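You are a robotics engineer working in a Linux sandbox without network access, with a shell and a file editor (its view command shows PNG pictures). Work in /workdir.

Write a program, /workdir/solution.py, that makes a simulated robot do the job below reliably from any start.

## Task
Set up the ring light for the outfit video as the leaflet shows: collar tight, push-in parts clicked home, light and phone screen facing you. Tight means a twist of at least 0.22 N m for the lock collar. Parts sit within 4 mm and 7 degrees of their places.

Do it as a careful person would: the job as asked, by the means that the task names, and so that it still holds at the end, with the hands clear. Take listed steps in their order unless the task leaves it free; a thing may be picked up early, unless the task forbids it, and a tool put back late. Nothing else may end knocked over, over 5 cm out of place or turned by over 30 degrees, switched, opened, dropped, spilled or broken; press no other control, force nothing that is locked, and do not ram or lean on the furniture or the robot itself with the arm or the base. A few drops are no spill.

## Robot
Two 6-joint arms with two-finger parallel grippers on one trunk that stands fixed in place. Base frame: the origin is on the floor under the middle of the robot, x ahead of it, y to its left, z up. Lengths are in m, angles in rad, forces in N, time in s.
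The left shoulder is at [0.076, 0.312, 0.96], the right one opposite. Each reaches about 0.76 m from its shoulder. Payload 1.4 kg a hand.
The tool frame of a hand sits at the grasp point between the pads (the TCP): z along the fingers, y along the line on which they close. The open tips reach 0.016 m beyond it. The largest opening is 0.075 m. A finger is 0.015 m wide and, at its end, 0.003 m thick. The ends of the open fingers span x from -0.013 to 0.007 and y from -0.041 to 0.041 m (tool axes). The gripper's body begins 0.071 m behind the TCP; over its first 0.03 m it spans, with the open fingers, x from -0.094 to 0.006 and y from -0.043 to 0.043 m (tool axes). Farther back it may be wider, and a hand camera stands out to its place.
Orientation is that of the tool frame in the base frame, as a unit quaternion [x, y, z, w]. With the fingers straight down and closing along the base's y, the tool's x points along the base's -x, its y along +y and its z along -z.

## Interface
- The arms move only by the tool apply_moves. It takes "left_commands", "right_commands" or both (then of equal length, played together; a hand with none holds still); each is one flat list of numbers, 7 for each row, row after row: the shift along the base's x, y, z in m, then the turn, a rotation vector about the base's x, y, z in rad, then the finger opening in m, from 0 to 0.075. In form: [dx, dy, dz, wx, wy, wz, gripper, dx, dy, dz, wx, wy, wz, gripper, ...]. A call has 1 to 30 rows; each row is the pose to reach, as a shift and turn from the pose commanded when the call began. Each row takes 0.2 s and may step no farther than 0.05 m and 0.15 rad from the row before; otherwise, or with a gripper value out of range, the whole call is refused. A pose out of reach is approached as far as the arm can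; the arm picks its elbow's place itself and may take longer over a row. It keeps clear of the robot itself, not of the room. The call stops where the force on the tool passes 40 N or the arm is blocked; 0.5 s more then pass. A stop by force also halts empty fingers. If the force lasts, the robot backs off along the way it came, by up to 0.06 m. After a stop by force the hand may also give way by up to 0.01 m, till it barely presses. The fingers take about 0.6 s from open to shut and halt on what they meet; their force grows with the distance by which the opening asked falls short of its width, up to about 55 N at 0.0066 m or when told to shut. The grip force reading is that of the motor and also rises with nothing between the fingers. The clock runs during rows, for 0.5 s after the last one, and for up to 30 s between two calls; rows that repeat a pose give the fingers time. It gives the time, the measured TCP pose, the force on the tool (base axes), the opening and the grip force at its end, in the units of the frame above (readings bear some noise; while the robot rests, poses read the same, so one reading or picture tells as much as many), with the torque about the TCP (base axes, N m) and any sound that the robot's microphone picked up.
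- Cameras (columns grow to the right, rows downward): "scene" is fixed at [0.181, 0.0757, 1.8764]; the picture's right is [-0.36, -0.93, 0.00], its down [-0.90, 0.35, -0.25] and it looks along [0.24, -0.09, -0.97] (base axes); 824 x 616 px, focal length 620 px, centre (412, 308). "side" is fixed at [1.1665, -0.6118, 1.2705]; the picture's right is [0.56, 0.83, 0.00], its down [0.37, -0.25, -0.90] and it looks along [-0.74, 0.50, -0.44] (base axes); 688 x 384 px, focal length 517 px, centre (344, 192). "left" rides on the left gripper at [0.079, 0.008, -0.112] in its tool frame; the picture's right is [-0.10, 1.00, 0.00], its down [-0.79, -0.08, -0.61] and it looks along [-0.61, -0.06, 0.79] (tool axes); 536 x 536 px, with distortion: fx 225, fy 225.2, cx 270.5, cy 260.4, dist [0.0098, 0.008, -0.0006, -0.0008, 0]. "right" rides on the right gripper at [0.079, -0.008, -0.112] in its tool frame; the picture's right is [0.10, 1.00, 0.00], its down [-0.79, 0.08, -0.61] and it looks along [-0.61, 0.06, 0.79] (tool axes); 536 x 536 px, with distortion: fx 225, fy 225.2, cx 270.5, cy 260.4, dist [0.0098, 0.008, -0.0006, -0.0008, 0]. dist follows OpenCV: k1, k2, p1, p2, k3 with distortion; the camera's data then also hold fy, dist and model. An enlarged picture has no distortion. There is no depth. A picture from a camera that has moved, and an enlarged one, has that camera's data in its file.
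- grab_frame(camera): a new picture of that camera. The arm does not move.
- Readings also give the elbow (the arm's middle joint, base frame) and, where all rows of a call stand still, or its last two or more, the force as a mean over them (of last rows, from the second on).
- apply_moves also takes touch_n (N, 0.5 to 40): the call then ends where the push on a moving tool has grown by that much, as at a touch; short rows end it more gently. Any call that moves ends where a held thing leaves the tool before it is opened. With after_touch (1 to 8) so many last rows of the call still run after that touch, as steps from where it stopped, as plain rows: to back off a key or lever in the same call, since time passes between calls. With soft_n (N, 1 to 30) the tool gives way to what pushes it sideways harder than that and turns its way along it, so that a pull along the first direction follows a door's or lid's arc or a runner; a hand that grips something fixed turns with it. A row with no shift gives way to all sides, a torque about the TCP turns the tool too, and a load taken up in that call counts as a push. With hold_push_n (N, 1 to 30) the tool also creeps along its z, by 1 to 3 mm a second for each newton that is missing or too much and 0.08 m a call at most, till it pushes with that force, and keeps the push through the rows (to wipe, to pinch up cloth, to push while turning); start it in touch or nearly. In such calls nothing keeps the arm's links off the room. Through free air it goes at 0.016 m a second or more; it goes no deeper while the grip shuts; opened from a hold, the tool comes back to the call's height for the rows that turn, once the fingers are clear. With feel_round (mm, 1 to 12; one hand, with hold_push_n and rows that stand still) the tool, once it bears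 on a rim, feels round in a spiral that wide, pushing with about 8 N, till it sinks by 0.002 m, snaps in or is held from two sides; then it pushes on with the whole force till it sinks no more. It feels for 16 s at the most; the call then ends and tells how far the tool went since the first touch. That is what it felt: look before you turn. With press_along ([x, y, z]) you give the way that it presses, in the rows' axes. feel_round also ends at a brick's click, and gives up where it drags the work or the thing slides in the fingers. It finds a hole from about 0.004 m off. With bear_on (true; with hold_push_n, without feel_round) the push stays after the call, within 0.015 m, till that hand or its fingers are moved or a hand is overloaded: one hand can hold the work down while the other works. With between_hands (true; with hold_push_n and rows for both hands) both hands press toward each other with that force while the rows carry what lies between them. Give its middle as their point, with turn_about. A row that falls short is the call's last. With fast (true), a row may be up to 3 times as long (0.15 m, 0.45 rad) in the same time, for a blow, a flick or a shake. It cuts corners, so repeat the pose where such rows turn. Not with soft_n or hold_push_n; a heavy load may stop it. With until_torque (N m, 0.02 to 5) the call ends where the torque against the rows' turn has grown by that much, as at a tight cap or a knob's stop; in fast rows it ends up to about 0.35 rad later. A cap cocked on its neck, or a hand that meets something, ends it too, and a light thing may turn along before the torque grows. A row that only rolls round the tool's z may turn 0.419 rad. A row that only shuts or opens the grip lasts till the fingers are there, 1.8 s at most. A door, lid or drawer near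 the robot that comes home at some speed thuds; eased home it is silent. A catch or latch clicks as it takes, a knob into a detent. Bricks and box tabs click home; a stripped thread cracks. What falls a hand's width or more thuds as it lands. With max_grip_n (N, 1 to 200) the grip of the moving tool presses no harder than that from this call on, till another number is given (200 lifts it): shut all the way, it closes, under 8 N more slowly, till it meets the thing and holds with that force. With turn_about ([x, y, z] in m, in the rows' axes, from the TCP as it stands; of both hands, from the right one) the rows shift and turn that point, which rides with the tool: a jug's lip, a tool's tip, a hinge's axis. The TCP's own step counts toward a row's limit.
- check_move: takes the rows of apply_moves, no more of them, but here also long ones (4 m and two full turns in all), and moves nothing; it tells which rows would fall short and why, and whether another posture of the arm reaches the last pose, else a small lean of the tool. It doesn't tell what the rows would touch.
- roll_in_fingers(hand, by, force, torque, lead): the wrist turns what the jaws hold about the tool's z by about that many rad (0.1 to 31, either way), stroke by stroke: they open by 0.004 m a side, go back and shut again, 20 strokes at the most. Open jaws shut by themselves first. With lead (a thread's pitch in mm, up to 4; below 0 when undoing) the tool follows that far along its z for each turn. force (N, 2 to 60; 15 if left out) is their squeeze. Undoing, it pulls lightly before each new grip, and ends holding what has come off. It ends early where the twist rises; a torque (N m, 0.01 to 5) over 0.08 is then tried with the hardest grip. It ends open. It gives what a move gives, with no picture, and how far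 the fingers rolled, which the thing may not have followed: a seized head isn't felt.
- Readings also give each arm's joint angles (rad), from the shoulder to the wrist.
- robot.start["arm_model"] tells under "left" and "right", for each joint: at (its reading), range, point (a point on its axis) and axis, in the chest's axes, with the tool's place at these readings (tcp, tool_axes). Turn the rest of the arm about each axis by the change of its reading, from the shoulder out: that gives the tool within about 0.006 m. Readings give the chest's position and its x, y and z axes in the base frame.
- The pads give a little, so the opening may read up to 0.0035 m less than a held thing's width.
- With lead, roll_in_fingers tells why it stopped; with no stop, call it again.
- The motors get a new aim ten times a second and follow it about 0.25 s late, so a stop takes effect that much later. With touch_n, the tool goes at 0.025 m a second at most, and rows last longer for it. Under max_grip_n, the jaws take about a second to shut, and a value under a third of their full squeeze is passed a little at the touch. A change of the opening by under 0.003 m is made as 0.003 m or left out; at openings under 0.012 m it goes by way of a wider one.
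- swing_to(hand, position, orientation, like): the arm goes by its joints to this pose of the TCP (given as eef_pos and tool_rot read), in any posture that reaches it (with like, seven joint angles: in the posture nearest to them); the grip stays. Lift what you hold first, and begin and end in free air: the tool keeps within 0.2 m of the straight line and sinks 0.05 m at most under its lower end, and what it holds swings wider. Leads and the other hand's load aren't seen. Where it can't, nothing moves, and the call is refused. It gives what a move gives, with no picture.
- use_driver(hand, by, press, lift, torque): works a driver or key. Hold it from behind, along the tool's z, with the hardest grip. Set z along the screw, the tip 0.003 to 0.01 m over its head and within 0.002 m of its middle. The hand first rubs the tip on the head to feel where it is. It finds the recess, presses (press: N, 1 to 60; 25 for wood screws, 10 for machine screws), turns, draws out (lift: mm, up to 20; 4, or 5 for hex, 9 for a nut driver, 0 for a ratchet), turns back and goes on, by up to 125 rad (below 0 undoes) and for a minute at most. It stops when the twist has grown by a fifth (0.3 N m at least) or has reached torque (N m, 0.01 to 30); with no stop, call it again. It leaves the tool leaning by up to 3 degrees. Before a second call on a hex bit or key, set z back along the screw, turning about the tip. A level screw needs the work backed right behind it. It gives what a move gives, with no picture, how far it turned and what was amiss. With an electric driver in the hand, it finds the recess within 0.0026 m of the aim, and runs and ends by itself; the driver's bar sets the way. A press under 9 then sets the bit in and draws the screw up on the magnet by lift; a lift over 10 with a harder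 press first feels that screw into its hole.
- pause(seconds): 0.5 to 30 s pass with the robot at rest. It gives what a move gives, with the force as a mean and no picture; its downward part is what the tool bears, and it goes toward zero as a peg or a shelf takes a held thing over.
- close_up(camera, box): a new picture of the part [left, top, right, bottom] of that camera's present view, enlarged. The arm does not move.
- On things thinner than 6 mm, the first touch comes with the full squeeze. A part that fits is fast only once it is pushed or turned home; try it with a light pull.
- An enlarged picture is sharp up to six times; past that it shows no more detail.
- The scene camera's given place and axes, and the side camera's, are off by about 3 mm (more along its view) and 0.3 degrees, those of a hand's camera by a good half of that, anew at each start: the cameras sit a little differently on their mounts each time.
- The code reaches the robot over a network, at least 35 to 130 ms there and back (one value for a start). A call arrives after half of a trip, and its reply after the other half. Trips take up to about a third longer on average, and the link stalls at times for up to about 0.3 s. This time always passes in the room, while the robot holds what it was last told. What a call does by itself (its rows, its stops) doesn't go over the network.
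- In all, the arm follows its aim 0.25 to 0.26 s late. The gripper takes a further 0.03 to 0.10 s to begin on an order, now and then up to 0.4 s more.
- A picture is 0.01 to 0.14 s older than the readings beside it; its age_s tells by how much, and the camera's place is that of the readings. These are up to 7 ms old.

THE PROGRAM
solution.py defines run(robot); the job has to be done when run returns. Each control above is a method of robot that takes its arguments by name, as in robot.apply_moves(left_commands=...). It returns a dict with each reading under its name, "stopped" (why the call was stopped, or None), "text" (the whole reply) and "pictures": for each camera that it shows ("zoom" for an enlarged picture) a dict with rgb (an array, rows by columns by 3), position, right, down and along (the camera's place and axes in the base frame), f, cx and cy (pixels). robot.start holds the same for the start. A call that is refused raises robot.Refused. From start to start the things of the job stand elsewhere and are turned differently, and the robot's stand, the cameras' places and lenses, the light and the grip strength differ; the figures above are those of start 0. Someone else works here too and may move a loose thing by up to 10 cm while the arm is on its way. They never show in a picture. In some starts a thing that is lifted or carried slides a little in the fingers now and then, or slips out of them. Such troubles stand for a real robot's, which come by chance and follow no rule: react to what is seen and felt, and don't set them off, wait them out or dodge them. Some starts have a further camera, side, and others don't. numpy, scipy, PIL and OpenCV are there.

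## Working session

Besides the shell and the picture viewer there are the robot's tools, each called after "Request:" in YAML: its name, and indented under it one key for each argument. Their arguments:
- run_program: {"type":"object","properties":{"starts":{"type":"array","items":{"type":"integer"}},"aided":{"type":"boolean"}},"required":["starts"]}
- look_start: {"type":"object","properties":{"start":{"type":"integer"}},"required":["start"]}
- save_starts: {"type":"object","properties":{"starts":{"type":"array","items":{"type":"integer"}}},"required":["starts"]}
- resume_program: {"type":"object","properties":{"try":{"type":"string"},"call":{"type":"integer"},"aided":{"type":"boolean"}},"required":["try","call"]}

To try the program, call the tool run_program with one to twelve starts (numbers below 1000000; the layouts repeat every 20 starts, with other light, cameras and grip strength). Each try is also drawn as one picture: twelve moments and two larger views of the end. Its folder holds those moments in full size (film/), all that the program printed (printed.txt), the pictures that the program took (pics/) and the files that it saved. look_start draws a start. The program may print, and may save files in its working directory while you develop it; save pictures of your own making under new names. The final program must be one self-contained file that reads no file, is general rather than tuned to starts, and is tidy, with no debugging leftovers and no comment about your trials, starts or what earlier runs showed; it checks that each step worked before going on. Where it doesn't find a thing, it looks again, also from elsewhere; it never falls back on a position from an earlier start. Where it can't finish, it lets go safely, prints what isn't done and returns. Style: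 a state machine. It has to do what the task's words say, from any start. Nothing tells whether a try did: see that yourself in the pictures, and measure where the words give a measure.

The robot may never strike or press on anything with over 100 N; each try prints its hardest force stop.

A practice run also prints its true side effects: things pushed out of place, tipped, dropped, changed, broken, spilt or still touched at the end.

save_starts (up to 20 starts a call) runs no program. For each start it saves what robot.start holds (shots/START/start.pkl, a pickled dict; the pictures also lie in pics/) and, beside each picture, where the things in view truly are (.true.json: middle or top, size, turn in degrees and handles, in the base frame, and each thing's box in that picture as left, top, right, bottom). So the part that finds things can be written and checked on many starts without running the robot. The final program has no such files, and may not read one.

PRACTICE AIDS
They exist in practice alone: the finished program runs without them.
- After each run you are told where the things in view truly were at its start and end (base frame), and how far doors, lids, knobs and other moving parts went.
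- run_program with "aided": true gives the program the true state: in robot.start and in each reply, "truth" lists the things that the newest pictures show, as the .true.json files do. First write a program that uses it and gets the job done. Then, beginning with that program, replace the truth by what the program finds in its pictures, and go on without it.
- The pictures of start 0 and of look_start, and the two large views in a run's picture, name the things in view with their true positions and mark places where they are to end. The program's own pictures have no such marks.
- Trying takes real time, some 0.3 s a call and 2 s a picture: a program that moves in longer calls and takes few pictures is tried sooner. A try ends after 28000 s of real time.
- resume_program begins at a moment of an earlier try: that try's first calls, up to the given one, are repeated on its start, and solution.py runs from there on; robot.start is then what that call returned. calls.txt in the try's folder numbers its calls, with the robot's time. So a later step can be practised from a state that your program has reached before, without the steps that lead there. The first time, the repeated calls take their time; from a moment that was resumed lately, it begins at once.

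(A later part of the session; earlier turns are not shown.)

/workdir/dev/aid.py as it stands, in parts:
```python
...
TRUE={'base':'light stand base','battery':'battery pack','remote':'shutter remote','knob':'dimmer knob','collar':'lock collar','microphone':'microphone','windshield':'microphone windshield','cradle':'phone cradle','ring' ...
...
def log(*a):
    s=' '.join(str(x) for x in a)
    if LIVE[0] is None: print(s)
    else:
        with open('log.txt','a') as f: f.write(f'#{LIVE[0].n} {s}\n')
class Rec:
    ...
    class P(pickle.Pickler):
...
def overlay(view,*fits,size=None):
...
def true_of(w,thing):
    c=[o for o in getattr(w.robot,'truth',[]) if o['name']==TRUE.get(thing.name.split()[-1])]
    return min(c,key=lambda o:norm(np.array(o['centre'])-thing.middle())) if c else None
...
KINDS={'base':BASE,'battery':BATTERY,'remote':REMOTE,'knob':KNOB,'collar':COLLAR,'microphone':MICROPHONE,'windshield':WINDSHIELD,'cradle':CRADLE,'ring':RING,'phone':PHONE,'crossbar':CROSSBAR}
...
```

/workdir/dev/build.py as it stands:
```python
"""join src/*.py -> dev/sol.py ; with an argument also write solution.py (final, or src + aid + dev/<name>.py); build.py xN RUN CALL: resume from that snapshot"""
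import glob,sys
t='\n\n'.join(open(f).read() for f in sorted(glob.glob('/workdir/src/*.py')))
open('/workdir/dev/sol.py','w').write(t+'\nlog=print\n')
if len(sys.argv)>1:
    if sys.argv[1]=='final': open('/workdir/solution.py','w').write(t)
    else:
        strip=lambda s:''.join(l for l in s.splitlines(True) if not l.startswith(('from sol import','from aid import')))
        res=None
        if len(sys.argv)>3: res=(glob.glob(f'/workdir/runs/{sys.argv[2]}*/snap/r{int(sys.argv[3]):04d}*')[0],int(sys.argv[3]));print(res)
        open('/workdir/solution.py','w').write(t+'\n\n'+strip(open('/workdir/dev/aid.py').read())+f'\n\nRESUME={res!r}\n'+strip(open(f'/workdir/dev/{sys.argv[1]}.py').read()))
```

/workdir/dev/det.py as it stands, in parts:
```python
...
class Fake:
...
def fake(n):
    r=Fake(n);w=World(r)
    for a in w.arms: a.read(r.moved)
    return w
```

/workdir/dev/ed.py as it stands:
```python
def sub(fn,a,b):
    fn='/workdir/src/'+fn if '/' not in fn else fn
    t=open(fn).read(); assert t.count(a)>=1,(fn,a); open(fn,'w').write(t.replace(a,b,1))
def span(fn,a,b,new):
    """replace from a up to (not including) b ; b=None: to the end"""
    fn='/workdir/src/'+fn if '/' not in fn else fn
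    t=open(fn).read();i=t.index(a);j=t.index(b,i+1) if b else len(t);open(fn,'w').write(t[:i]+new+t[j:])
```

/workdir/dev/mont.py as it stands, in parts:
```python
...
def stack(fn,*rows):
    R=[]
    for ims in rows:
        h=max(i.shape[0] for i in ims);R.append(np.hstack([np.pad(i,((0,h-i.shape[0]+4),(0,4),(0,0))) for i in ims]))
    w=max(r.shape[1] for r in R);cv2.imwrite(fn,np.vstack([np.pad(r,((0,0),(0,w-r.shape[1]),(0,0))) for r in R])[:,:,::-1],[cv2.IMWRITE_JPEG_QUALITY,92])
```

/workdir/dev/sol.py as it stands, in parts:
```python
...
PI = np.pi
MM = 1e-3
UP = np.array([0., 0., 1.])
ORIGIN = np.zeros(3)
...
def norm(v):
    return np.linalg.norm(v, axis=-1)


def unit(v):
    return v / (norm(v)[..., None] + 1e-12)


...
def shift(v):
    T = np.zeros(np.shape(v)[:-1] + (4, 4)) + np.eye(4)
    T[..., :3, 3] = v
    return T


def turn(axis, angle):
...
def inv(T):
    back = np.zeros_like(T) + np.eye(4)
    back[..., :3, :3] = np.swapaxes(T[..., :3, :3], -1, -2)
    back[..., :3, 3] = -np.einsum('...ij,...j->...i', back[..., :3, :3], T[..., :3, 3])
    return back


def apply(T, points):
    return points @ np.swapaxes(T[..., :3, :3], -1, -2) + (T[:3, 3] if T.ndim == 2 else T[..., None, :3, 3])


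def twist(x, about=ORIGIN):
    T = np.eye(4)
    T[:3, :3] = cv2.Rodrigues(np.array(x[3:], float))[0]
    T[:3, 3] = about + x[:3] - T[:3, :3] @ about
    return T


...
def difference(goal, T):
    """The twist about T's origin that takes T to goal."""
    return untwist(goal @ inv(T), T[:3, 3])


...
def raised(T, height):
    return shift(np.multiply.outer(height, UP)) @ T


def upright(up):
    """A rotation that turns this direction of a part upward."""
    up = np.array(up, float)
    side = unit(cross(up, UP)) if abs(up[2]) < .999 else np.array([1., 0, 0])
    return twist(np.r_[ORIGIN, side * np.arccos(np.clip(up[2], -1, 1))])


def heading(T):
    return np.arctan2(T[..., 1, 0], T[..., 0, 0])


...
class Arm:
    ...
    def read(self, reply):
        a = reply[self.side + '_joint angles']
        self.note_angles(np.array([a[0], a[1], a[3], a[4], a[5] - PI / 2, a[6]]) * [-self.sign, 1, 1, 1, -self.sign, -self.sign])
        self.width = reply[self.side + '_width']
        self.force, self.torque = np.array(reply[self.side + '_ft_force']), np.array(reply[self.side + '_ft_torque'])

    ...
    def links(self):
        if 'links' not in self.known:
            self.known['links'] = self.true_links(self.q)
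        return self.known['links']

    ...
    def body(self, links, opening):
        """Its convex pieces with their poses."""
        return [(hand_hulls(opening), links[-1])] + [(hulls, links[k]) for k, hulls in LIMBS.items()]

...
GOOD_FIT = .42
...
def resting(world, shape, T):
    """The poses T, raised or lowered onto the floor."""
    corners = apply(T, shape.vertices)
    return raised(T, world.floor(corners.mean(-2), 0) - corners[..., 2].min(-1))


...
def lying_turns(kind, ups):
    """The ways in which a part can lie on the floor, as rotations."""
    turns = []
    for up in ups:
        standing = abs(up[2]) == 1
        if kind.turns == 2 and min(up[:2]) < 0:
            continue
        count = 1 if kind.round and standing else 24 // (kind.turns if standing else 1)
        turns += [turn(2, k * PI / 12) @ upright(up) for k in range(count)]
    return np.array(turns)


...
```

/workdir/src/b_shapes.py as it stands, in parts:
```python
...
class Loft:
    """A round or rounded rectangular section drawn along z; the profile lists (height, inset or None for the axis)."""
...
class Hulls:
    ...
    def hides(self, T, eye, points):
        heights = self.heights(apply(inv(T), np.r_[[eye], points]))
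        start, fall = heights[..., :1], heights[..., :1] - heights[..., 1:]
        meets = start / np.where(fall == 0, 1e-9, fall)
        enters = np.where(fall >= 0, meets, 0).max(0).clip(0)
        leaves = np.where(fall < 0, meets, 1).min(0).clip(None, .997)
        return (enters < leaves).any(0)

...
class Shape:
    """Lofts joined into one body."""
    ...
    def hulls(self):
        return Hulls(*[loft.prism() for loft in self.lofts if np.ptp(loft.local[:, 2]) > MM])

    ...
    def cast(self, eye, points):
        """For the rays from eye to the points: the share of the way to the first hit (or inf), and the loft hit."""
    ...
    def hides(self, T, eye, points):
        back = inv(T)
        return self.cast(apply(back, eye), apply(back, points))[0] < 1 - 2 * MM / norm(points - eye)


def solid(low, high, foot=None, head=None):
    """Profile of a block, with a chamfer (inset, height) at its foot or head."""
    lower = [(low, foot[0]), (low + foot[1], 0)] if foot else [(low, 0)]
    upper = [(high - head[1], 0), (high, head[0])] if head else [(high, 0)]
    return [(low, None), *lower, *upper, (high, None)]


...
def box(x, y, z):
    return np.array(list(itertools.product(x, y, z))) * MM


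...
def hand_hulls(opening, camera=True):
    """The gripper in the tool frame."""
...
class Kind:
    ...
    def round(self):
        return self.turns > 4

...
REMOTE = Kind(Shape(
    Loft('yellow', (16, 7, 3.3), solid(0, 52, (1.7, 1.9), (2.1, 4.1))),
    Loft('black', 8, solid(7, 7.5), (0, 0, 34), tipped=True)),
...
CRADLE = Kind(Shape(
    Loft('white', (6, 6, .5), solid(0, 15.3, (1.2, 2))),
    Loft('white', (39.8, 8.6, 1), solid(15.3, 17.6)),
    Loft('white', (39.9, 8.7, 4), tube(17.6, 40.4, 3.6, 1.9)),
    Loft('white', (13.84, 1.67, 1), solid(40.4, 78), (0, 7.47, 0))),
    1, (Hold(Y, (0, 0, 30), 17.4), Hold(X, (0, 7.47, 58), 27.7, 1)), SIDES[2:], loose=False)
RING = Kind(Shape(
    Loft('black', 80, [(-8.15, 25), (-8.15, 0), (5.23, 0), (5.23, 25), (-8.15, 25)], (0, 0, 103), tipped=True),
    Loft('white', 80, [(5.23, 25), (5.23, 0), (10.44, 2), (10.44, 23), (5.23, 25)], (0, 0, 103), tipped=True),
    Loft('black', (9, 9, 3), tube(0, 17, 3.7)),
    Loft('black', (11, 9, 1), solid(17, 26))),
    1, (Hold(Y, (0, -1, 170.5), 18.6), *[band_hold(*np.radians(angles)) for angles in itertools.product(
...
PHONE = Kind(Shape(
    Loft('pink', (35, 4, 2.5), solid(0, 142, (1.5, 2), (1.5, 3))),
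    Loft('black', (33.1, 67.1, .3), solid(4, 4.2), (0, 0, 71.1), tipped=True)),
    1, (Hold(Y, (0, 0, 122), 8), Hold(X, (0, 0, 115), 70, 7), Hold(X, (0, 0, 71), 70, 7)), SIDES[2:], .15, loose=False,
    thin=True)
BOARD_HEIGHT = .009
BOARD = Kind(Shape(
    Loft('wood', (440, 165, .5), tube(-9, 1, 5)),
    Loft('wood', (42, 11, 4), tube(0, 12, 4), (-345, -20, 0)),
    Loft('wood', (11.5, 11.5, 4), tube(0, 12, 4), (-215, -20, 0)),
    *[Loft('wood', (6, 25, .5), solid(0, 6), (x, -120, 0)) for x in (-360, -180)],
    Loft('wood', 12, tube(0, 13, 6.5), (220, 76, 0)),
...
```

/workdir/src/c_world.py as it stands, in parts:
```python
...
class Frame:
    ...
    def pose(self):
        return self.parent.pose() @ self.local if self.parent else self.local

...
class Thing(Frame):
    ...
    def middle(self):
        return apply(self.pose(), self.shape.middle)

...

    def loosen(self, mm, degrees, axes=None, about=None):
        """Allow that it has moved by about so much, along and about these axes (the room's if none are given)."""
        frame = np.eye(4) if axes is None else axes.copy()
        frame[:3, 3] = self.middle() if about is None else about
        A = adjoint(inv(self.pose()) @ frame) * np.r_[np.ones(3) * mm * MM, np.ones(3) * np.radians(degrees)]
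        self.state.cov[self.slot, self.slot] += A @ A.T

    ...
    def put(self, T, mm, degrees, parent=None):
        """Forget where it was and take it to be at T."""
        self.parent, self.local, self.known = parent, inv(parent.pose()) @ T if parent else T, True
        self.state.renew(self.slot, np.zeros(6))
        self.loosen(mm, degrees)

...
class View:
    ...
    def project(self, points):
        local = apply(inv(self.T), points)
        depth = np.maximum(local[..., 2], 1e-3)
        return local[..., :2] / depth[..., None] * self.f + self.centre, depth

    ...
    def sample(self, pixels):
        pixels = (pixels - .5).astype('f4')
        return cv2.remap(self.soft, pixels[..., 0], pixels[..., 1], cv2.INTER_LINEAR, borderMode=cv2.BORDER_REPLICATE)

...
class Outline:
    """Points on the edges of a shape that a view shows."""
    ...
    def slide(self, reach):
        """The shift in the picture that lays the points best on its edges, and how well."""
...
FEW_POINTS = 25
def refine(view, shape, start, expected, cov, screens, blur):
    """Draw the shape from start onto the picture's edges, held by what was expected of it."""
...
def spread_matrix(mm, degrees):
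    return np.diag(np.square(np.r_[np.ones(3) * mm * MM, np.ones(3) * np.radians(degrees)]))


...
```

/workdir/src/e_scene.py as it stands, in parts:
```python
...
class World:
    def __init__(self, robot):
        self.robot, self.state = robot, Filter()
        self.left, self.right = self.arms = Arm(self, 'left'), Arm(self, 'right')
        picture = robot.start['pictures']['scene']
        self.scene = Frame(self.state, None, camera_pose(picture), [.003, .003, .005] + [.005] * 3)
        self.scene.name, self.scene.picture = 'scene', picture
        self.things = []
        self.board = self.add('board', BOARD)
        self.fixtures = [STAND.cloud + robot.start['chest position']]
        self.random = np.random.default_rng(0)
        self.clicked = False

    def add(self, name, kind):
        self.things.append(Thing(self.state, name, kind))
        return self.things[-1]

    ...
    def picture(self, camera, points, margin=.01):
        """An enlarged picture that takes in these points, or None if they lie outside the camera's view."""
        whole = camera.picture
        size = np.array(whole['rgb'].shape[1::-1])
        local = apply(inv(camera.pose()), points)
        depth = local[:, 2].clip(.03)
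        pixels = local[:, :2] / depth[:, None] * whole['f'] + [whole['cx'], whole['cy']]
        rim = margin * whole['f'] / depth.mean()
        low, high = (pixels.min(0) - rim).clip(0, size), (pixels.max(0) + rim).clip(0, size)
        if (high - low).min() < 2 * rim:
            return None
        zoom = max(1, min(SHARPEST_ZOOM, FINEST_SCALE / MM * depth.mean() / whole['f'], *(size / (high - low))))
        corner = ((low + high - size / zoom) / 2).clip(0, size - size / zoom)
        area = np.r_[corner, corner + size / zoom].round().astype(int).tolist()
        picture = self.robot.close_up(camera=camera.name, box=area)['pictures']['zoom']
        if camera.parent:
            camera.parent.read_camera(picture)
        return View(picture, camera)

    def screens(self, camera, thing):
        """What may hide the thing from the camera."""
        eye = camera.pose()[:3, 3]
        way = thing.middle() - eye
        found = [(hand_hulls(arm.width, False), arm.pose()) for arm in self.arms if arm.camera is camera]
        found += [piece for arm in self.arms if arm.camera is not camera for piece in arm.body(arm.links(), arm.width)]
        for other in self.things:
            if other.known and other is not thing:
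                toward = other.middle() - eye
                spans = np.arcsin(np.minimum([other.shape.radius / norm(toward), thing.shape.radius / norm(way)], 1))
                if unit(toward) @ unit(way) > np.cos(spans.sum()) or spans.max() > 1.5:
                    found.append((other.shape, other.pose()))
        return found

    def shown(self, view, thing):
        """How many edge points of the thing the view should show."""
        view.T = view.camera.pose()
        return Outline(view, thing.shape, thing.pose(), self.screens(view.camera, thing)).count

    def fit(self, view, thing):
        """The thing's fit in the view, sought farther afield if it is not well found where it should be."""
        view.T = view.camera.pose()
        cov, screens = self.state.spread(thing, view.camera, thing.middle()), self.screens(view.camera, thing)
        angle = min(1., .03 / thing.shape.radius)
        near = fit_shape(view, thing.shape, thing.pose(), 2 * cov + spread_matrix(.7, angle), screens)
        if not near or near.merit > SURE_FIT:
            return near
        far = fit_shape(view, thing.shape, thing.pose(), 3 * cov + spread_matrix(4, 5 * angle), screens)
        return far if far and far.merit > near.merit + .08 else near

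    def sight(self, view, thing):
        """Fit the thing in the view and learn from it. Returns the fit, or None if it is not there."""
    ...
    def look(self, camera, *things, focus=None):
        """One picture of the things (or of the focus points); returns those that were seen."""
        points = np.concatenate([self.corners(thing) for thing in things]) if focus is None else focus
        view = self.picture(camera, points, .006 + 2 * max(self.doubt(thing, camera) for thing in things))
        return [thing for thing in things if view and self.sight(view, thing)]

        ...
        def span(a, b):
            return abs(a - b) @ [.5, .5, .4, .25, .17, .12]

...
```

```bash
cd /workdir/dev
cat > ../src/g_find.py <<'E'
# ---------------------------------------------------------------------------------------------------------------------
# Finding things: colour tells where to look, the fit of the model's edges tells what is there and how it lies

TABLE_HEIGHT = .72
CELL = .003
CHART = np.stack(np.meshgrid(np.arange(.1, 1., CELL), np.arange(-.9, .8, CELL), TABLE_HEIGHT + .018), -1)[:, :, 0]
USUAL_FELT = np.array([.02, -.05, 0])
SURE_FIND = 1.05
FAIR_FIND = .8

# Tones against the felt's (log of red over green, of blue over green, of brightness): mean and spread
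PALETTE = {'felt': ((0, 0, 0), (.03, .04, .2)), 'wood': ((.1, -.13, .15), (.04, .06, .3)),
           'white': ((-.06, .08, .45), (.05, .06, .25)), 'black': ((-.07, .12, -.4), (.05, .07, .2)),
           'grey': ((-.09, .14, -.05), (.05, .06, .35)), 'copper': ((.18, -.03, .1), (.07, .07, .5)),
           'yellow': ((.11, -.65, -.1), (.08, .22, .4)), 'blue': ((-.32, .44, 0), (.14, .18, .4)),
           'red': ((.68, .08, -.3), (.22, .1, .4)), 'pink': ((.46, .23, 0), (.15, .1, .4))}


def tones(rgb):
    red, green, blue = np.moveaxis(np.log(rgb), -1, 0)
    return np.stack([red - green, blue - green, (red + green + blue) / 3], -1)


def likeness(tone, colour, slack=ORIGIN):
    mean, spread = PALETTE[colour]
    return np.exp(-.5 * (((tone - mean) / np.add(spread, slack)) ** 2).sum(-1))


def grown(mask, distance):
    return cv2.distanceTransform((~mask).astype('u1'), cv2.DIST_L2, 5) <= distance / CELL


def contrast(field, inner, outer):
    """At each cell, the field's mean over the inner mask less its mean over the outer one."""
    return cv2.filter2D(field.astype('f4'), -1, (inner / inner.sum() - outer / outer.sum()).astype('f4'), borderType=cv2.BORDER_CONSTANT)


def lying_turns(kind, step):
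    """The ways in which a part can lie on the floor, as rotations."""
    turns = []
    for up in kind.rests:
        if kind.turns != 2 or min(up[:2]) >= 0:
            yaws = np.arange(0, 2 * PI / (kind.turns if abs(up[2]) == 1 else 1) - .01, step)
            turns += list(turn(2, yaws[:1] if kind.round and abs(up[2]) == 1 else yaws) @ upright(up))
    return np.array(turns)


class Chart:
    """The table top as a camera's whole picture shows it, drawn from above."""

    def __init__(self, world, camera):
        self.world, self.view = world, world.enlarge(camera, [0, 0, *camera.picture['rgb'].shape[1::-1]])
        pixels = self.view.project(CHART)[0]
        self.inside = ((pixels > 0) & (pixels < self.view.size)).all(-1)
        self.tones = tones(self.view.sample(pixels))

    def board_poses(self):
        """Where a patch of felt of the board's size has wood round it, the likeliest first."""
        warmth = self.tones[..., 0] - self.tones[..., 1]
        warmth = (warmth - np.median(warmth[self.inside & (abs(CHART[..., 0] - .55) < .2)])).clip(-.15, .15) * self.inside
        cells, offers = np.stack(np.meshgrid(*[np.arange(-170, 171) * CELL] * 2, 0), -1)[:, :, 0], []
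        for yaw in np.radians(np.arange(-110, -69, 2)):
            beyond = (abs(cells @ turn(2, yaw)[:3, :2]) - BOARD.shape.high[:2]).max(-1)
            score = contrast(warmth, abs(beyond - .018) < .012, abs(beyond + .022) < .012)
            spot = CHART[np.unravel_index(score.argmax(), score.shape)]
            offers.append((score.max(), shift([*spot[:2], TABLE_HEIGHT + BOARD_HEIGHT]) @ turn(2, yaw)))
        return [T for _, T in sorted(offers, key=lambda offer: -offer[0])]

    def share(self, colour):
        """For each cell near the board, how surely it has this colour and not the floor's."""
        local = apply(inv(self.world.board.pose()), CHART)[..., :2]
        felt = self.inside & (abs(local) < BOARD.shape.high[:2] - .02).all(-1)
        tone = self.tones - np.median(self.tones[felt if felt.any() else self.inside], 0)
        own = likeness(tone, colour)
        near = self.inside & (abs(local - [0, .06]) < [.72, .3]).all(-1)
        return near * own / (own + likeness(tone, 'felt') + likeness(tone, 'wood') + .05)

    def spots(self, thing, count=4):
        """Where the thing's colour fills its footprint and no more, away from what is known."""
        shape, share = thing.shape, self.share(thing.shape.lofts[0].colour)
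        cells = np.nonzero(share > .05)
        for screen, T in self.world.screens(self.view.camera, thing, False):
            share[cells] *= 1 - .75 * screen.hides(T, self.view.T[:3, 3], raised(shift(CHART[cells]), 0)[:, :3, 3] +
                                                   .012 * unit(CHART[cells] - self.view.T[:3, 3]))
        half, score = int(shape.radius / CELL) + 8, 0
        for T in lying_turns(thing.kind, np.clip(.012 / shape.radius, PI / 36, PI / 6)):
            if heading(T) >= 0:
                foot = np.zeros((2 * half + 1,) * 2, bool)
                foot[tuple((apply(T, shape.cloud - shape.middle)[:, 1::-1] / CELL + half + .5).astype(int).T)] = True
                foot = ~grown(~grown(foot, .006), .006)
                score = np.maximum(score, contrast(share, foot, grown(foot, .018) & ~grown(foot, .006)))
        for _ in range(count):
            spot = CHART[np.unravel_index(score.argmax(), score.shape)]
            if score.max() > .1:
                log('    spot', thing.name, (spot * 1e3).round(), '%.2f' % score.max())
                yield spot
            score[norm(CHART - spot) < min(shape.radius, .04)] = 0

    def clutter(self):
        """Points on the heap of red cloth that lies beside the board."""
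        cloth = cv2.blur(self.share('red').astype('f4'), (21, 21)) > .4
        depth = cv2.distanceTransform(grown(cloth, .012).astype('u1'), cv2.DIST_L2, 5)[::4, ::4] * CELL
        return CHART[::4, ::4][depth > 0] + np.outer(np.minimum(2 * depth[depth > 0], .09), UP)


def agreement(view, shape, T, screens):
    """How well the picture's colours bear out the shape at T."""
    corners = view.project(apply(T, shape.hulls.corners))[0].clip(0, view.size)
    pixels = np.stack(np.meshgrid(*np.linspace(corners.min(0), corners.max(0), 70).T), -1).reshape(-1, 2)
    eye, rays = view.T[:3, 3], view.rays(pixels)
    first, lofts = shape.cast(apply(inv(T), eye), apply(inv(T), eye + rays))
    hit = np.flatnonzero(lofts >= 0)
    for screen, place in screens:
        hit = hit[~screen.hides(place, eye, eye + rays[hit] * first[hit, None])]
    tone, colours = tones(view.sample(pixels[None])[0]) - USUAL_FELT, np.array([loft.colour for loft in shape.lofts])[lofts]
    marks = [likeness(tone[hit[colours[hit] == colour]], colour, [.05, .06, np.inf]) for colour in set(colours[hit])]
    return sum(np.sqrt(len(mark)) * mark.mean() for mark in marks) / (1 + sum(np.sqrt(len(mark)) for mark in marks))


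def best_guise(view, kind, fits, screens):
    """The best by edges and colour among the fits and the foremost of them turned end for end, with its mark."""
    shape, fits = kind.shape, sorted(filter(None, fits), key=lambda fit: -fit.merit)[:3]
    for fit, axis in itertools.product(fits[:1], range(1 if kind.round else 3)):
        T = fit.T @ twist(np.r_[ORIGIN, PI * np.eye(3)[axis]], shape.middle)
        fits.append(refine(view, shape, T, T, spread_matrix(3, 6), screens, max(2, fit.outline.scale)))
    marks = [(fit.merit + .6 * agreement(view, shape, fit.T, screens) + .02 * fit.T[2, 2], fit) for fit in filter(None, fits)]
    log('      guises', *['%.2f/%.2f' % (mark, fit.merit) for mark, fit in marks])
    return max(marks, key=lambda mark: mark[0], default=(0, None))


def recognise(world, view, thing, spot):
    """The best fit of a part that lies about a spot, in any of its resting poses, with its mark."""
    shape, starts, eye = thing.shape, [], view.T[:3, 3]
    screens = world.screens(view.camera, thing, False)
    turns = lying_turns(thing.kind, np.clip(.012 / shape.radius, PI / 36, PI / 12))
    for T in resting(world, shape, shift(spot) @ turns @ shift(-shape.middle)):
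        rise = apply(T, shape.middle)[2] - spot[2]
        T = shift((spot - eye) * rise / (spot - eye)[2] * [1, 1, 0]) @ T
        outline = Outline(view, shape, T, (), 120)
        if outline.count >= FEW_POINTS:
            move, score = outline.slide(14 * outline.scale)
            a, b = view.rays(view.project(apply(T, shape.middle))[0] + [[0, 0], move])
            starts.append((score, shift((b / b[2] - a / a[2]) * (spot[2] + rise - eye[2])) @ T))
    cov = spread_matrix([4, 4, 5], [12, 12, 8])
    blur = np.clip(.08 * shape.radius * view.f / norm(spot - eye), 3, 12)
    fits = [refine(view, shape, T, T, cov, screens, blur) for _, T in sorted(starts, key=lambda start: -start[0])[:8]]
    others = [other.middle() for other in world.things if other.known and other is not thing and other.kind.loose]
    fits = [fit for fit in filter(None, fits) if all(norm(apply(fit.T, shape.middle) - middle) > .015 for middle in others)]
    return best_guise(view, thing.kind, fits, screens)


def find(world, chart, thing):
    """Look closely at the likely spots on a chart. Returns whether the thing was at one of them."""
    best, camera = (FAIR_FIND, None), chart.view.camera
    for spot in chart.spots(thing):
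        view = world.picture(camera, spot + box(*[(-1, 1)] * 3) * thing.shape.radius / MM)
        if view:
            best = max(best, recognise(world, view, thing, spot), key=lambda mark: mark[0])
        if best[0] > SURE_FIND:
            break
    if best[1]:
        thing.put(best[1].T, [8, 8, 5], 6 * min(1, .06 / thing.shape.radius))
        thing.known = bool(world.sight(best[1].outline.view, thing))
    return bool(best[1]) and thing.known


def find_board(world, chart):
    for T in chart.board_poses()[:3]:
        world.board.put(T, [6, 6, .5], [.05, .05, 1])
        halves = [apply(T, box(x, (-170, 170), (0,))) for x in ((-445, 0), (0, 445))]
        if world.sight(chart.view, world.board) and any([world.look(chart.view.camera, world.board, focus=half) for half in halves]):
            return True
    world.board.known = False
    return False


def find_leaflet(world, chart):
    """The leaflet stands somewhere behind the board."""
    leaflet, fits = world.leaflet, []
    for x in np.arange(-.2, .21, .1):
        leaflet.put(world.board.pose() @ shift([x, .21, -BOARD_HEIGHT]), [15, 35, .5], [.1, .1, 3])
        fits.append(world.fit(chart.view, leaflet))
    fit = max(filter(None, fits), key=lambda fit: fit.quality, default=None)
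    if fit:
        leaflet.put(fit.T, [5, 5, .5], [.1, .1, 1])
    leaflet.known = bool(fit and world.look(chart.view.camera, leaflet))
    return leaflet.known
E
python - <<'E'
from ed import *
f='b_shapes.py'
t=open('/workdir/src/'+f).read()
t=t.replace("'steel'","'grey'").replace("'dark'","'black'").replace("'gold'","'yellow'")
t+='''LEAFLET = Kind(Shape(
    Loft('white', (210, 148.5, .2), solid(-2, 0), (0, 74.2, 130), tipped=2 / 3),
    Loft('white', (210, 95, .2), solid(0, 3), (0, 95, 0))), loose=False)
'''
open('/workdir/src/'+f,'w').write(t)
f='e_scene.py'
sub(f,"self.board = self.add('board', BOARD)","self.board, self.leaflet = self.add('board', BOARD), self.add('leaflet', LEAFLET)")
sub(f,'''        area = np.r_[corner, corner + size / zoom].round().astype(int).tolist()
        picture =''','''        return self.enlarge(camera, np.r_[corner, corner + size / zoom].round().astype(int).tolist())

    def enlarge(self, camera, area):
        picture =''')
span(f,"    def screens(","    def shown(",'''    def screens(self, camera, thing, placed=True):
        """What may hide the thing from the camera; all that there is, if the thing's place isn't known."""
        eye = camera.pose()[:3, 3]
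        way = thing.middle() - eye
        found = [(hand_hulls(arm.width, False), arm.pose()) for arm in self.arms if arm.camera is camera]
        found += [piece for arm in self.arms if arm.camera is not camera for piece in arm.body(arm.links(), arm.width)]
        for other in self.things:
            if other.known and other is not thing:
                toward = other.middle() - eye
                spans = np.arcsin(np.minimum([other.shape.radius / norm(toward), thing.shape.radius / norm(way)], 1))
                if (unit(toward) @ unit(way) > np.cos(spans.sum()) or spans.max() > 1.5) if placed else not other.rides_on(thing):
                    found.append((other.shape, other.pose()))
        return found

''')
span(f,"    def shown(","    def fit(","")
sub('c_world.py','''    def loosen(self''','''    def rides_on(self, other):
        return self.parent is other or isinstance(self.parent, Thing) and self.parent.rides_on(other)

    def loosen(self''')
sub('g_find.py','''raised(shift(CHART[cells]), 0)[:, :3, 3] +
                                                   .012 * unit(CHART[cells] - self.view.T[:3, 3]))''','''below)''')
sub('g_find.py','''        for screen, T in self.world.screens(self.view.camera, thing, False):''','''        below = CHART[cells] + .012 * unit(CHART[cells] - self.view.T[:3, 3])
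        for screen, T in self.world.screens(self.view.camera, thing, False):''')
E
cat > t13.py <<'E'
from det import *
import aid,sol,sys
VERB='-v' in sys.argv
if not VERB: aid.log=sol.log=lambda *a:None
ims=[]
for n in [int(a) for a in sys.argv[1:] if a.isdigit()] or range(20,40):
    w=fake(n);tr=w.robot.truth;t0=time.process_time()
    ph=[o for o in tr if o['name']=='phone'][0]
    B=shift([*ph['centre'][:2],.729])@turn(2,np.radians(ph['yaw']))@shift([.345,.02,0])
    c=Chart(w,w.scene);P=c.board_poses();ok=find_board(w,c);t1=time.process_time()
    okl=find_leaflet(w,c);L=inv(B)@w.leaflet.pose();f=w.fit(c.view,w.leaflet);fb=w.fit(c.view,w.board)
    print(n,ok,'q%.2f'%fb.quality,(difference(P[0],B)*1e3).round(),(difference(w.board.pose(),B)*1e3).round(),okl,'q%.2f'%f.quality,(L[:3,3]*1e3).round(),'%.1f'%np.degrees(heading(L)),'cpu %.1f %.1f'%(t1-t0,time.process_time()-t1))
    c.view.T=w.scene.pose();im=overlay(c.view,f,fb)
    for u in c.view.project(c.clutter())[0]: cv2.circle(im,tuple(u.astype(int)),1,(0,255,255),-1)
    ims.append(cv2.resize(im,None,fx=.5,fy=.5,interpolation=cv2.INTER_AREA))
ims+=[ims[0]*0]*(-len(ims)%4)
cv2.imwrite('../v/a.jpg',np.vstack([np.hstack(ims[i:i+4]) for i in range(0,len(ims),4)])[:,:,::-1])
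E
python build.py; OMP_NUM_THREADS=1 python t13.py
```

```text
20 True q0.66 [3. 3. 0. 0. 0. 0.] [ 1.  5. -0.  0. -0.  1.] True q0.75 [-31. 205.  -5.] 4.9 cpu 1.2 1.4
21 True q0.61 [ -6.  -7.   0.   0.   0. -17.] [-5. -3. -0. -0. -0. -7.] True q0.77 [-83. 206.  -7.] 2.2 cpu 1.1 1.0
22 True q0.56 [ -9.  -3.   0.   0.   0. -17.] [-7. -0. -0. -0. -0. -0.] True q0.72 [ 36. 201.  -6.] 1.6 cpu 1.2 1.2
23 True q0.59 [  2.  -1.   0.   0.   0. -17.] [ 3.  0. -0.  0. -0.  1.] True q0.72 [ 65. 215.  -8.] -3.1 cpu 1.2 1.1
24 True q0.61 [5. 3. 0. 0. 0. 0.] [ 4.  0. -0.  0.  0. -1.] True q0.76 [-40. 222.  -8.] 0.5 cpu 1.2 1.0
25 True q0.60 [2. 4. 0. 0. 0. 0.] [ 0.  1.  0.  0. -0.  1.] True q0.77 [ 39. 189. -11.] 1.8 cpu 1.3 1.1
26 True q0.60 [  3.   0.   0.   0.   0. -35.] [ 8. -0. -0.  0.  0. -7.] True q0.77 [-30. 230.  -0.] -0.4 cpu 1.2 1.4
27 True q0.60 [-1. -1.  0.  0.  0.  0.] [ 4. -2. -0.  0.  0.  4.] True q0.74 [-25. 217.  -2.] -0.6 cpu 1.1 1.1
28 True q0.60 [ -3.  -8.   0.   0.   0. -17.] [ -5.  -5.  -0.  -0.  -0. -10.] True q0.75 [ 44. 205.  -5.] 3.2 cpu 1.1 1.0
29 True q0.58 [18. -1.  0.  0.  0.  0.] [ 8. -1. -0. -0. -0.  9.] True q0.77 [-45. 230.  -1.] 0.8 cpu 1.2 1.1
30 True q0.65 [ 6. -4.  0.  0.  0.  0.] [ 8. -4. -0. -0. -0.  3.] True q0.74 [-14. 210.  -7.] -1.3 cpu 1.1 1.0
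31 True q0.64 [ -9.  -3.   0.   0.   0. -35.] [-9. -4. -0. -0. -0. -1.] True q0.77 [-51. 192.  -6.] -4.6 cpu 1.1 1.0
32 True q0.63 [  4.   8.   0.   0.   0. -17.] [-2.  5.  0.  0. -0. -6.] True q0.63 [-13. 207.  -8.] -1.9 cpu 1.1 1.7
33 True q0.60 [  5.  -4.   0.   0.   0. -17.] [-4. -3.  0. -0. -0. -7.] True q0.65 [ 10. 213.  -8.] -3.8 cpu 1.2 1.5
34 True q0.62 [-13.   6.   0.   0.   0.   0.] [-9.  2. -0.  0. -0.  2.] True q0.77 [-18. 191.  -7.] 3.9 cpu 1.2 1.0
35 True q0.57 [ 12.  -7.   0.   0.   0. -17.] [ 6. -2. -0. -0. -0.  4.] True q0.76 [ 11. 217.  -8.] -2.9 cpu 1.3 0.9
36 True q0.53 [-3. 18.  0.  0.  0.  0.] [-4. 13. -0. -0. -0. -5.] True q0.77 [-33. 204.  -7.] -2.6 cpu 1.2 1.0
37 True q0.58 [-5. -4.  0.  0.  0.  0.] [-7. -5. -0.  0. -0. -6.] True q0.77 [-72. 184.  -2.] -2.9 cpu 1.2 1.3
38 True q0.63 [ -0.   4.   0.   0.   0. -17.] [-1.  0. -0.  0. -0. -3.] True q0.72 [-24. 209.  -6.] -3.6 cpu 1.2 1.1
39 True q0.61 [  6.   3.   0.   0.   0. -35.] [ 9.  3. -0. -0.  0. -9.] True q0.69 [-38. 211.   2.] -3.0 cpu 1.2 1.3
```

View /workdir/v/a.jpg

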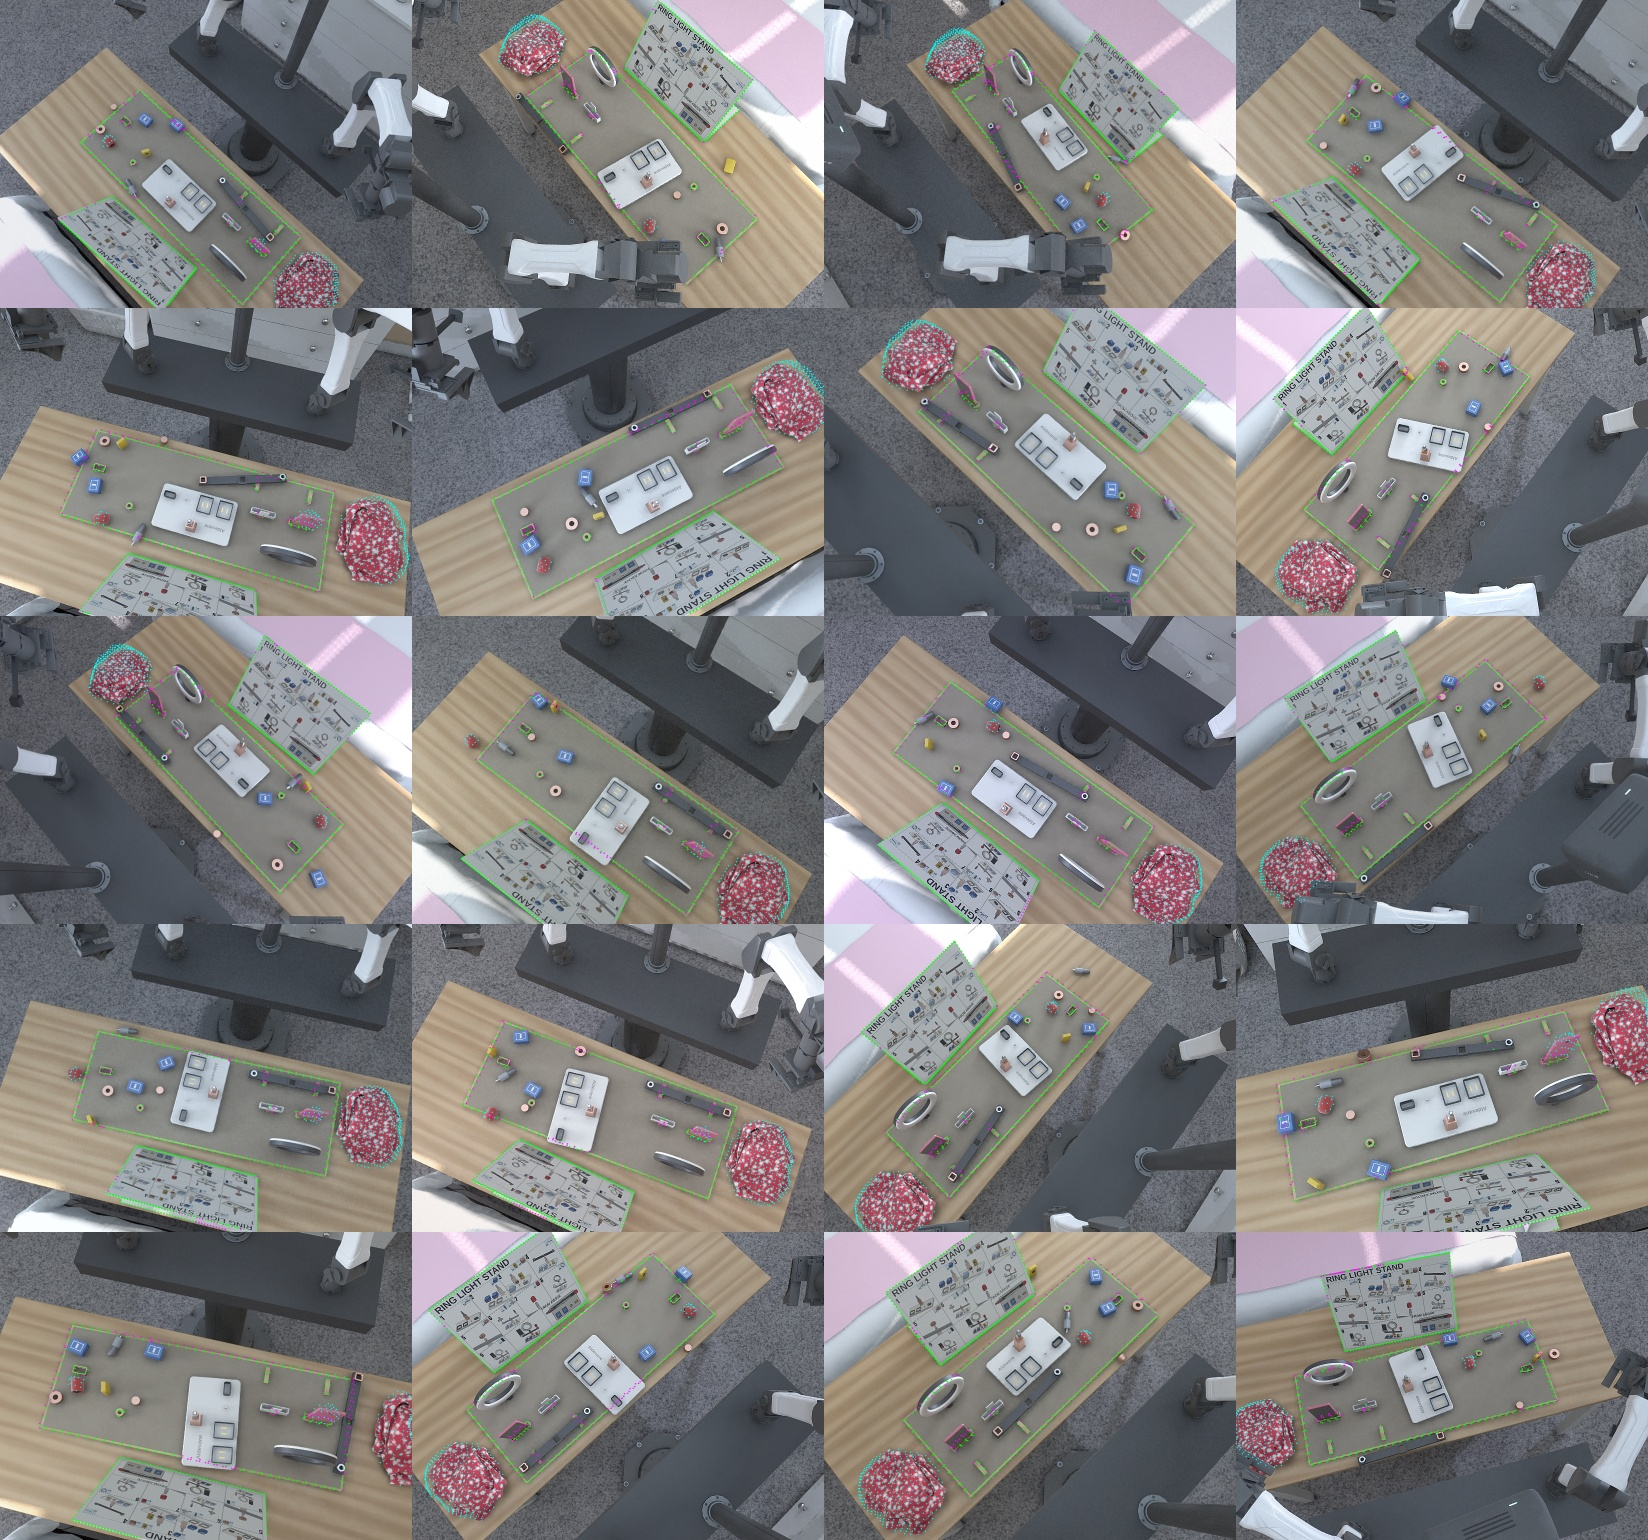

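```bash
cd /workdir/dev; python - <<'E'
from ed import *
f='g_find.py'
sub(f,"cloth = cv2.blur(self.share('red').astype('f4'), (21, 21)) > .4","cloth = cv2.blur(self.share('red').astype('f4'), (9, 9)) > .3\n        cloth &= grown(~grown(~cloth, .04), .075)")
span(f,"    fit = max(filter(None, fits), key=lambda fit: fit.quality",None,'''    fit = max(filter(None, fits), key=lambda fit: fit.quality, default=None)
    leaflet.known = bool(fit) and fit.quality > GOOD_FIT
    if leaflet.known:
        leaflet.put(resting(world, leaflet.shape, fit.T), 5, 1)
    return leaflet.known


def find_in_holder(world, camera, thing):
    thing.put(world.board.pose() @ shift(np.array(HOLDERS[thing.kind]) * MM), [3, 3, 1], [2, 2, 2])
    thing.known = bool(world.look(camera, thing))
    return thing.known
''')
sub('b_shapes.py',"LEAFLET = ","HOLDERS = {RING: (-300, 100, 0), PHONE: (-345, -20, 0), CRADLE: (-215, -20, 0)}\nLEAFLET = ")
E
python - <<'E'
from det import *
for n in (20,21,22,33,36):
    tr=Fake(n).truth
    ph=[o for o in tr if o['name']=='phone'][0]
    B=shift([*ph['centre'][:2],.729])@turn(2,np.radians(ph['yaw']))@shift([.345,.02,0])
    print([(o['name'],((apply(inv(B),np.array(o['centre']))-KINDS[k].shape.middle)*1e3).round(1),o['yaw']-ph['yaw'],o['tilt']) for k in('ring','phone','cradle') for o in tr if o['name']==TRUE[k]])
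E
cat > t13.py <<'E'
from det import *
import aid,sol,sys
VERB='-v' in sys.argv
if not VERB: aid.log=sol.log=lambda *a:None
rows=[]
for n in [int(a) for a in sys.argv[1:] if a.isdigit()] or range(20,40):
    w=fake(n);tr=w.robot.truth;t0=time.process_time()
    c=Chart(w,w.scene);find_board(w,c);find_leaflet(w,c);ims=[];s='';off=None
    for name in ('base','ring','phone','cradle','crossbar','battery','second battery','remote','collar','knob','windshield','microphone'):
        t=w.add(name,KINDS[name.split()[-1]]);k=w.robot.shots
        ok=find_in_holder(w,w.scene,t) if t.kind in HOLDERS else find(w,c,t)
        if not ok: s+=f' {name[:4]}:MISS';ims.append(np.zeros((130,130,3),'u1'));continue
        o=true_of(w,t);e=(t.middle()-o['centre'])*1e3
        if off is None: off=e*[1,1,0]
        k=w.robot.shots-k
        v=w.picture(w.scene,w.corners(t));f=w.fit(v,t);g=agreement(v,t.shape,t.pose(),w.screens(w.scene,t))
        tilt=np.degrees(np.arccos(t.pose()[2,2]));dy=(np.degrees(heading(t.pose()))-o['yaw']+180/t.kind.turns)%(360/t.kind.turns)-180/t.kind.turns
        s+=f' {name[:4]}:{(f.quality if f else 0)*100:.0f}/{g*100:.0f}'+(f'[{k}x]' if k>1 else '')+(f'(e{norm(e-off):.0f})' if norm(e-off)>5 else '')+(f'(t{tilt:.0f}:{o["tilt"]:.0f})' if abs(tilt-o['tilt'])>8 else '')+(f'(y{dy:.0f})' if abs(dy)>8 else '')
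        im=overlay(v,f);uv=v.project(w.corners(t))[0];m=(uv.min(0)+uv.max(0))/2;r=np.ptp(uv,axis=0).max()*.55
        ims.append(cv2.resize(cv2.getRectSubPix(im,(int(2*r),)*2,tuple(m)),(130,130),interpolation=cv2.INTER_AREA))
    print(n,s,'cpu%.0f'%(time.process_time()-t0),flush=True);rows.append(np.hstack(ims))
cv2.imwrite('../v/%s.jpg'%('b' if '-b' in sys.argv else 'a'),np.vstack(rows)[:,:,::-1],[cv2.IMWRITE_JPEG_QUALITY,92])
E
python build.py; export OMP_NUM_THREADS=1; (python t13.py $(seq 20 29) > /tmp/a.txt 2>&1 & python t13.py -b $(seq 30 39) > /tmp/b.txt 2>&1; wait); cat /tmp/a.txt /tmp/b.txt
```

```text
[('ring light', array([-300. ,  100.7,   -0.5]), 0.0, 0), ('phone', array([-345. ,  -19.9,    0. ]), 0.0, 0), ('phone cradle', array([-215. ,  -19.2,    0. ]), 0.0, 0)]
[('ring light', array([-299.9,  101. ,   -0.5]), 0.0, 0), ('phone', array([-345. ,  -19.9,    0. ]), 0.0, 0), ('phone cradle', array([-215. ,  -20.5,    0. ]), 0.0, 0)]
[('ring light', array([-300.2,  101.2,   -0.5]), 0.0, 0), ('phone', array([-345. ,  -19.9,    0. ]), 0.0, 0), ('phone cradle', array([-214.9,  -19.4,    0. ]), 0.0, 0)]
[('ring light', array([-299.7,  100.5,   -0.5]), 0.0, 0), ('phone', array([-345. ,  -19.9,    0. ]), 0.0, 0), ('phone cradle', array([-214.9,  -21. ,    0. ]), 0.0, 0)]
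[('ring light', array([-298.8,  101.2,   -0.5]), 0.0, 0), ('phone', array([-345. ,  -19.9,    0. ]), 0.0, 0), ('phone cradle', array([-214.9,  -20.8,    0. ]), 0.0, 0)]
20  base:72/82 ring:52/89 phon:60/72 crad:70/89 cros:43/93[4x](e938)(t145:3)(y-87) batt:70/75 seco:72/74(e10) remo:74/79(t180:0) coll:54/84 knob:71/69 wind:60/78 micr:55/87[4x] cpu19
21  base:74/92 ring:68/84 phon:57/57 crad:63/88 cros:MISS batt:MISS seco:MISS remo:73/79 coll:61/90(e5) knob:69/92 wind:76/78 micr:56/83[4x] cpu21
22  base:70/90 ring:67/88 phon:58/59 crad:63/92 cros:61/89 batt:69/81 seco:69/87 remo:76/85(t180:0)(y-180) coll:MISS knob:MISS wind:71/80 micr:MISS cpu17
23  base:70/85 ring:55/89 phon:60/74 crad:69/90 cros:36/74[4x](e693)(t76:3)(y161) batt:69/77(e10) seco:65/68 remo:74/80(t180:0) coll:55/83[2x] knob:72/84 wind:68/79 micr:MISS cpu20
24  base:72/86 ring:59/90 phon:57/79 crad:64/93 cros:43/93[4x](e181)(t158:2)(y-17) batt:72/77(e6) seco:69/72 remo:76/86(t180:0)(y-180) coll:63/82 knob:75/63[2x] wind:70/80 micr:65/88[3x] cpu19
25  base:72/83 ring:56/87 phon:64/70 crad:68/89 cros:68/74(e6)(t177:0)(y-180) batt:74/83(e9) seco:73/83(e9) remo:80/75(t180:0) coll:62/55[4x](e6)(t9:0) knob:66/74 wind:72/77(e5) micr:66/81 cpu17
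26  base:71/85 ring:68/90 phon:54/66 crad:64/88 cros:48/66[4x](e443)(t92:0)(y172) batt:64/82(e11)(t12:0) seco:71/84(e10) remo:75/79(t180:0)(y-180) coll:50/66[4x](e9) knob:60/52[4x] wind:70/78(e5)(t77:90) micr:MISS cpu24
27  base:74/89 ring:69/86 phon:54/63 crad:68/90 cros:41/59[4x](e389)(t97:16)(y-11) batt:73/82(e6) seco:71/83 remo:49/72[4x](e13)(t89:54)(y-117) coll:60/89 knob:70/75 wind:75/80 micr:MISS cpu22
28  base:70/88 ring:68/88 phon:55/62 crad:64/91 cros:36/72[4x](e163)(t173:0) batt:69/81 seco:72/77(e7) remo:69/89(e9)(t180:0)(y179) coll:49/82[4x](e6) knob:66/66 wind:70/77 micr:63/88[4x] cpu20
29  base:73/90(e6) ring:56/91 phon:60/72 crad:69/92 cros:56/88[4x](e9)(t10:0) batt:69/79(e10) seco:71/79(e6) remo:74/82(t180:0) coll:56/88[4x](t14:0) knob:67/85(e5) wind:62/80 micr:52/85[4x] cpu22
30  base:76/75(e6) ring:61/83 phon:62/70 crad:69/77 cros:70/75[4x] batt:78/75(e9) seco:73/62[4x](e10) remo:75/85(t180:0)(y180) coll:59/72[4x](e7) knob:69/69 wind:70/74(t72:90) micr:68/80[2x] cpu21
31  base:70/87 ring:67/89 phon:48/68 crad:66/91 cros:42/94[4x](e1004)(t146:0)(y90) batt:68/76(e8) seco:67/75 remo:72/78(t180:0) coll:57/89 knob:70/90 wind:63/80 micr:MISS cpu20
32  base:70/83(e5) ring:56/90 phon:61/75 crad:65/91 cros:51/74[4x](e512)(t73:0)(y178) batt:71/76(e10) seco:73/77(e10) remo:73/80(t179:0) coll:51/79[4x] knob:62/78 wind:59/80 micr:MISS cpu21
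33  base:71/91 ring:57/85 phon:60/73 crad:67/89 cros:51/69[4x](e460)(t73:0)(y179) batt:72/80(e11) seco:73/84(e10) remo:74/82(t180:0)(y-180) coll:63/89[2x](e6) knob:68/89 wind:66/79 micr:64/85[2x] cpu20
34  base:73/91(e5) ring:69/84 phon:53/64 crad:65/92 cros:49/19[4x](e322)(t97:0)(y-9) batt:70/79 seco:73/79(e9) remo:75/86(t179:0)(y180) coll:62/88 knob:70/90 wind:69/80 micr:MISS cpu19
35  base:73/90 ring:55/88 phon:58/83 crad:57/96 cros:43/93[4x](e452)(t153:2) batt:74/84 seco:72/82(e7) remo:78/86(t180:0)(y-180) coll:70/68[2x] knob:71/84 wind:78/78 micr:68/89 cpu19
36  base:74/93 ring:59/90 phon:61/80 crad:66/93 cros:38/74[4x](e640)(t69:0)(y91) batt:70/83(e6) seco:72/82 remo:77/88(e5)(t179:0)(y-180) coll:61/88(e7) knob:66/88 wind:60/80(e6) micr:59/87 cpu20
37  base:73/90 ring:71/89 phon:49/67 crad:69/92 cros:MISS batt:67/80(e12)(t10:0) seco:72/80(e6) remo:73/81(t179:0) coll:73/57[3x] knob:77/72 wind:71/81(t78:90) micr:MISS cpu20
38  base:70/91 ring:68/84 phon:49/60 crad:65/91 cros:57/69[4x](e608)(t71:0)(y-92) batt:70/81(e9) seco:69/82(e5) remo:64/83(y-180) coll:61/89 knob:64/74[2x] wind:67/80 micr:58/88 cpu21
39  base:73/90(e6) ring:69/87 phon:56/68 crad:63/93 cros:54/74[4x](e880)(t62:0)(y86) batt:70/79(e8) seco:74/75(e6) remo:68/80(y180) coll:63/69[2x](e6) knob:71/78 wind:71/79 micr:60/86(e5) cpu20
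```

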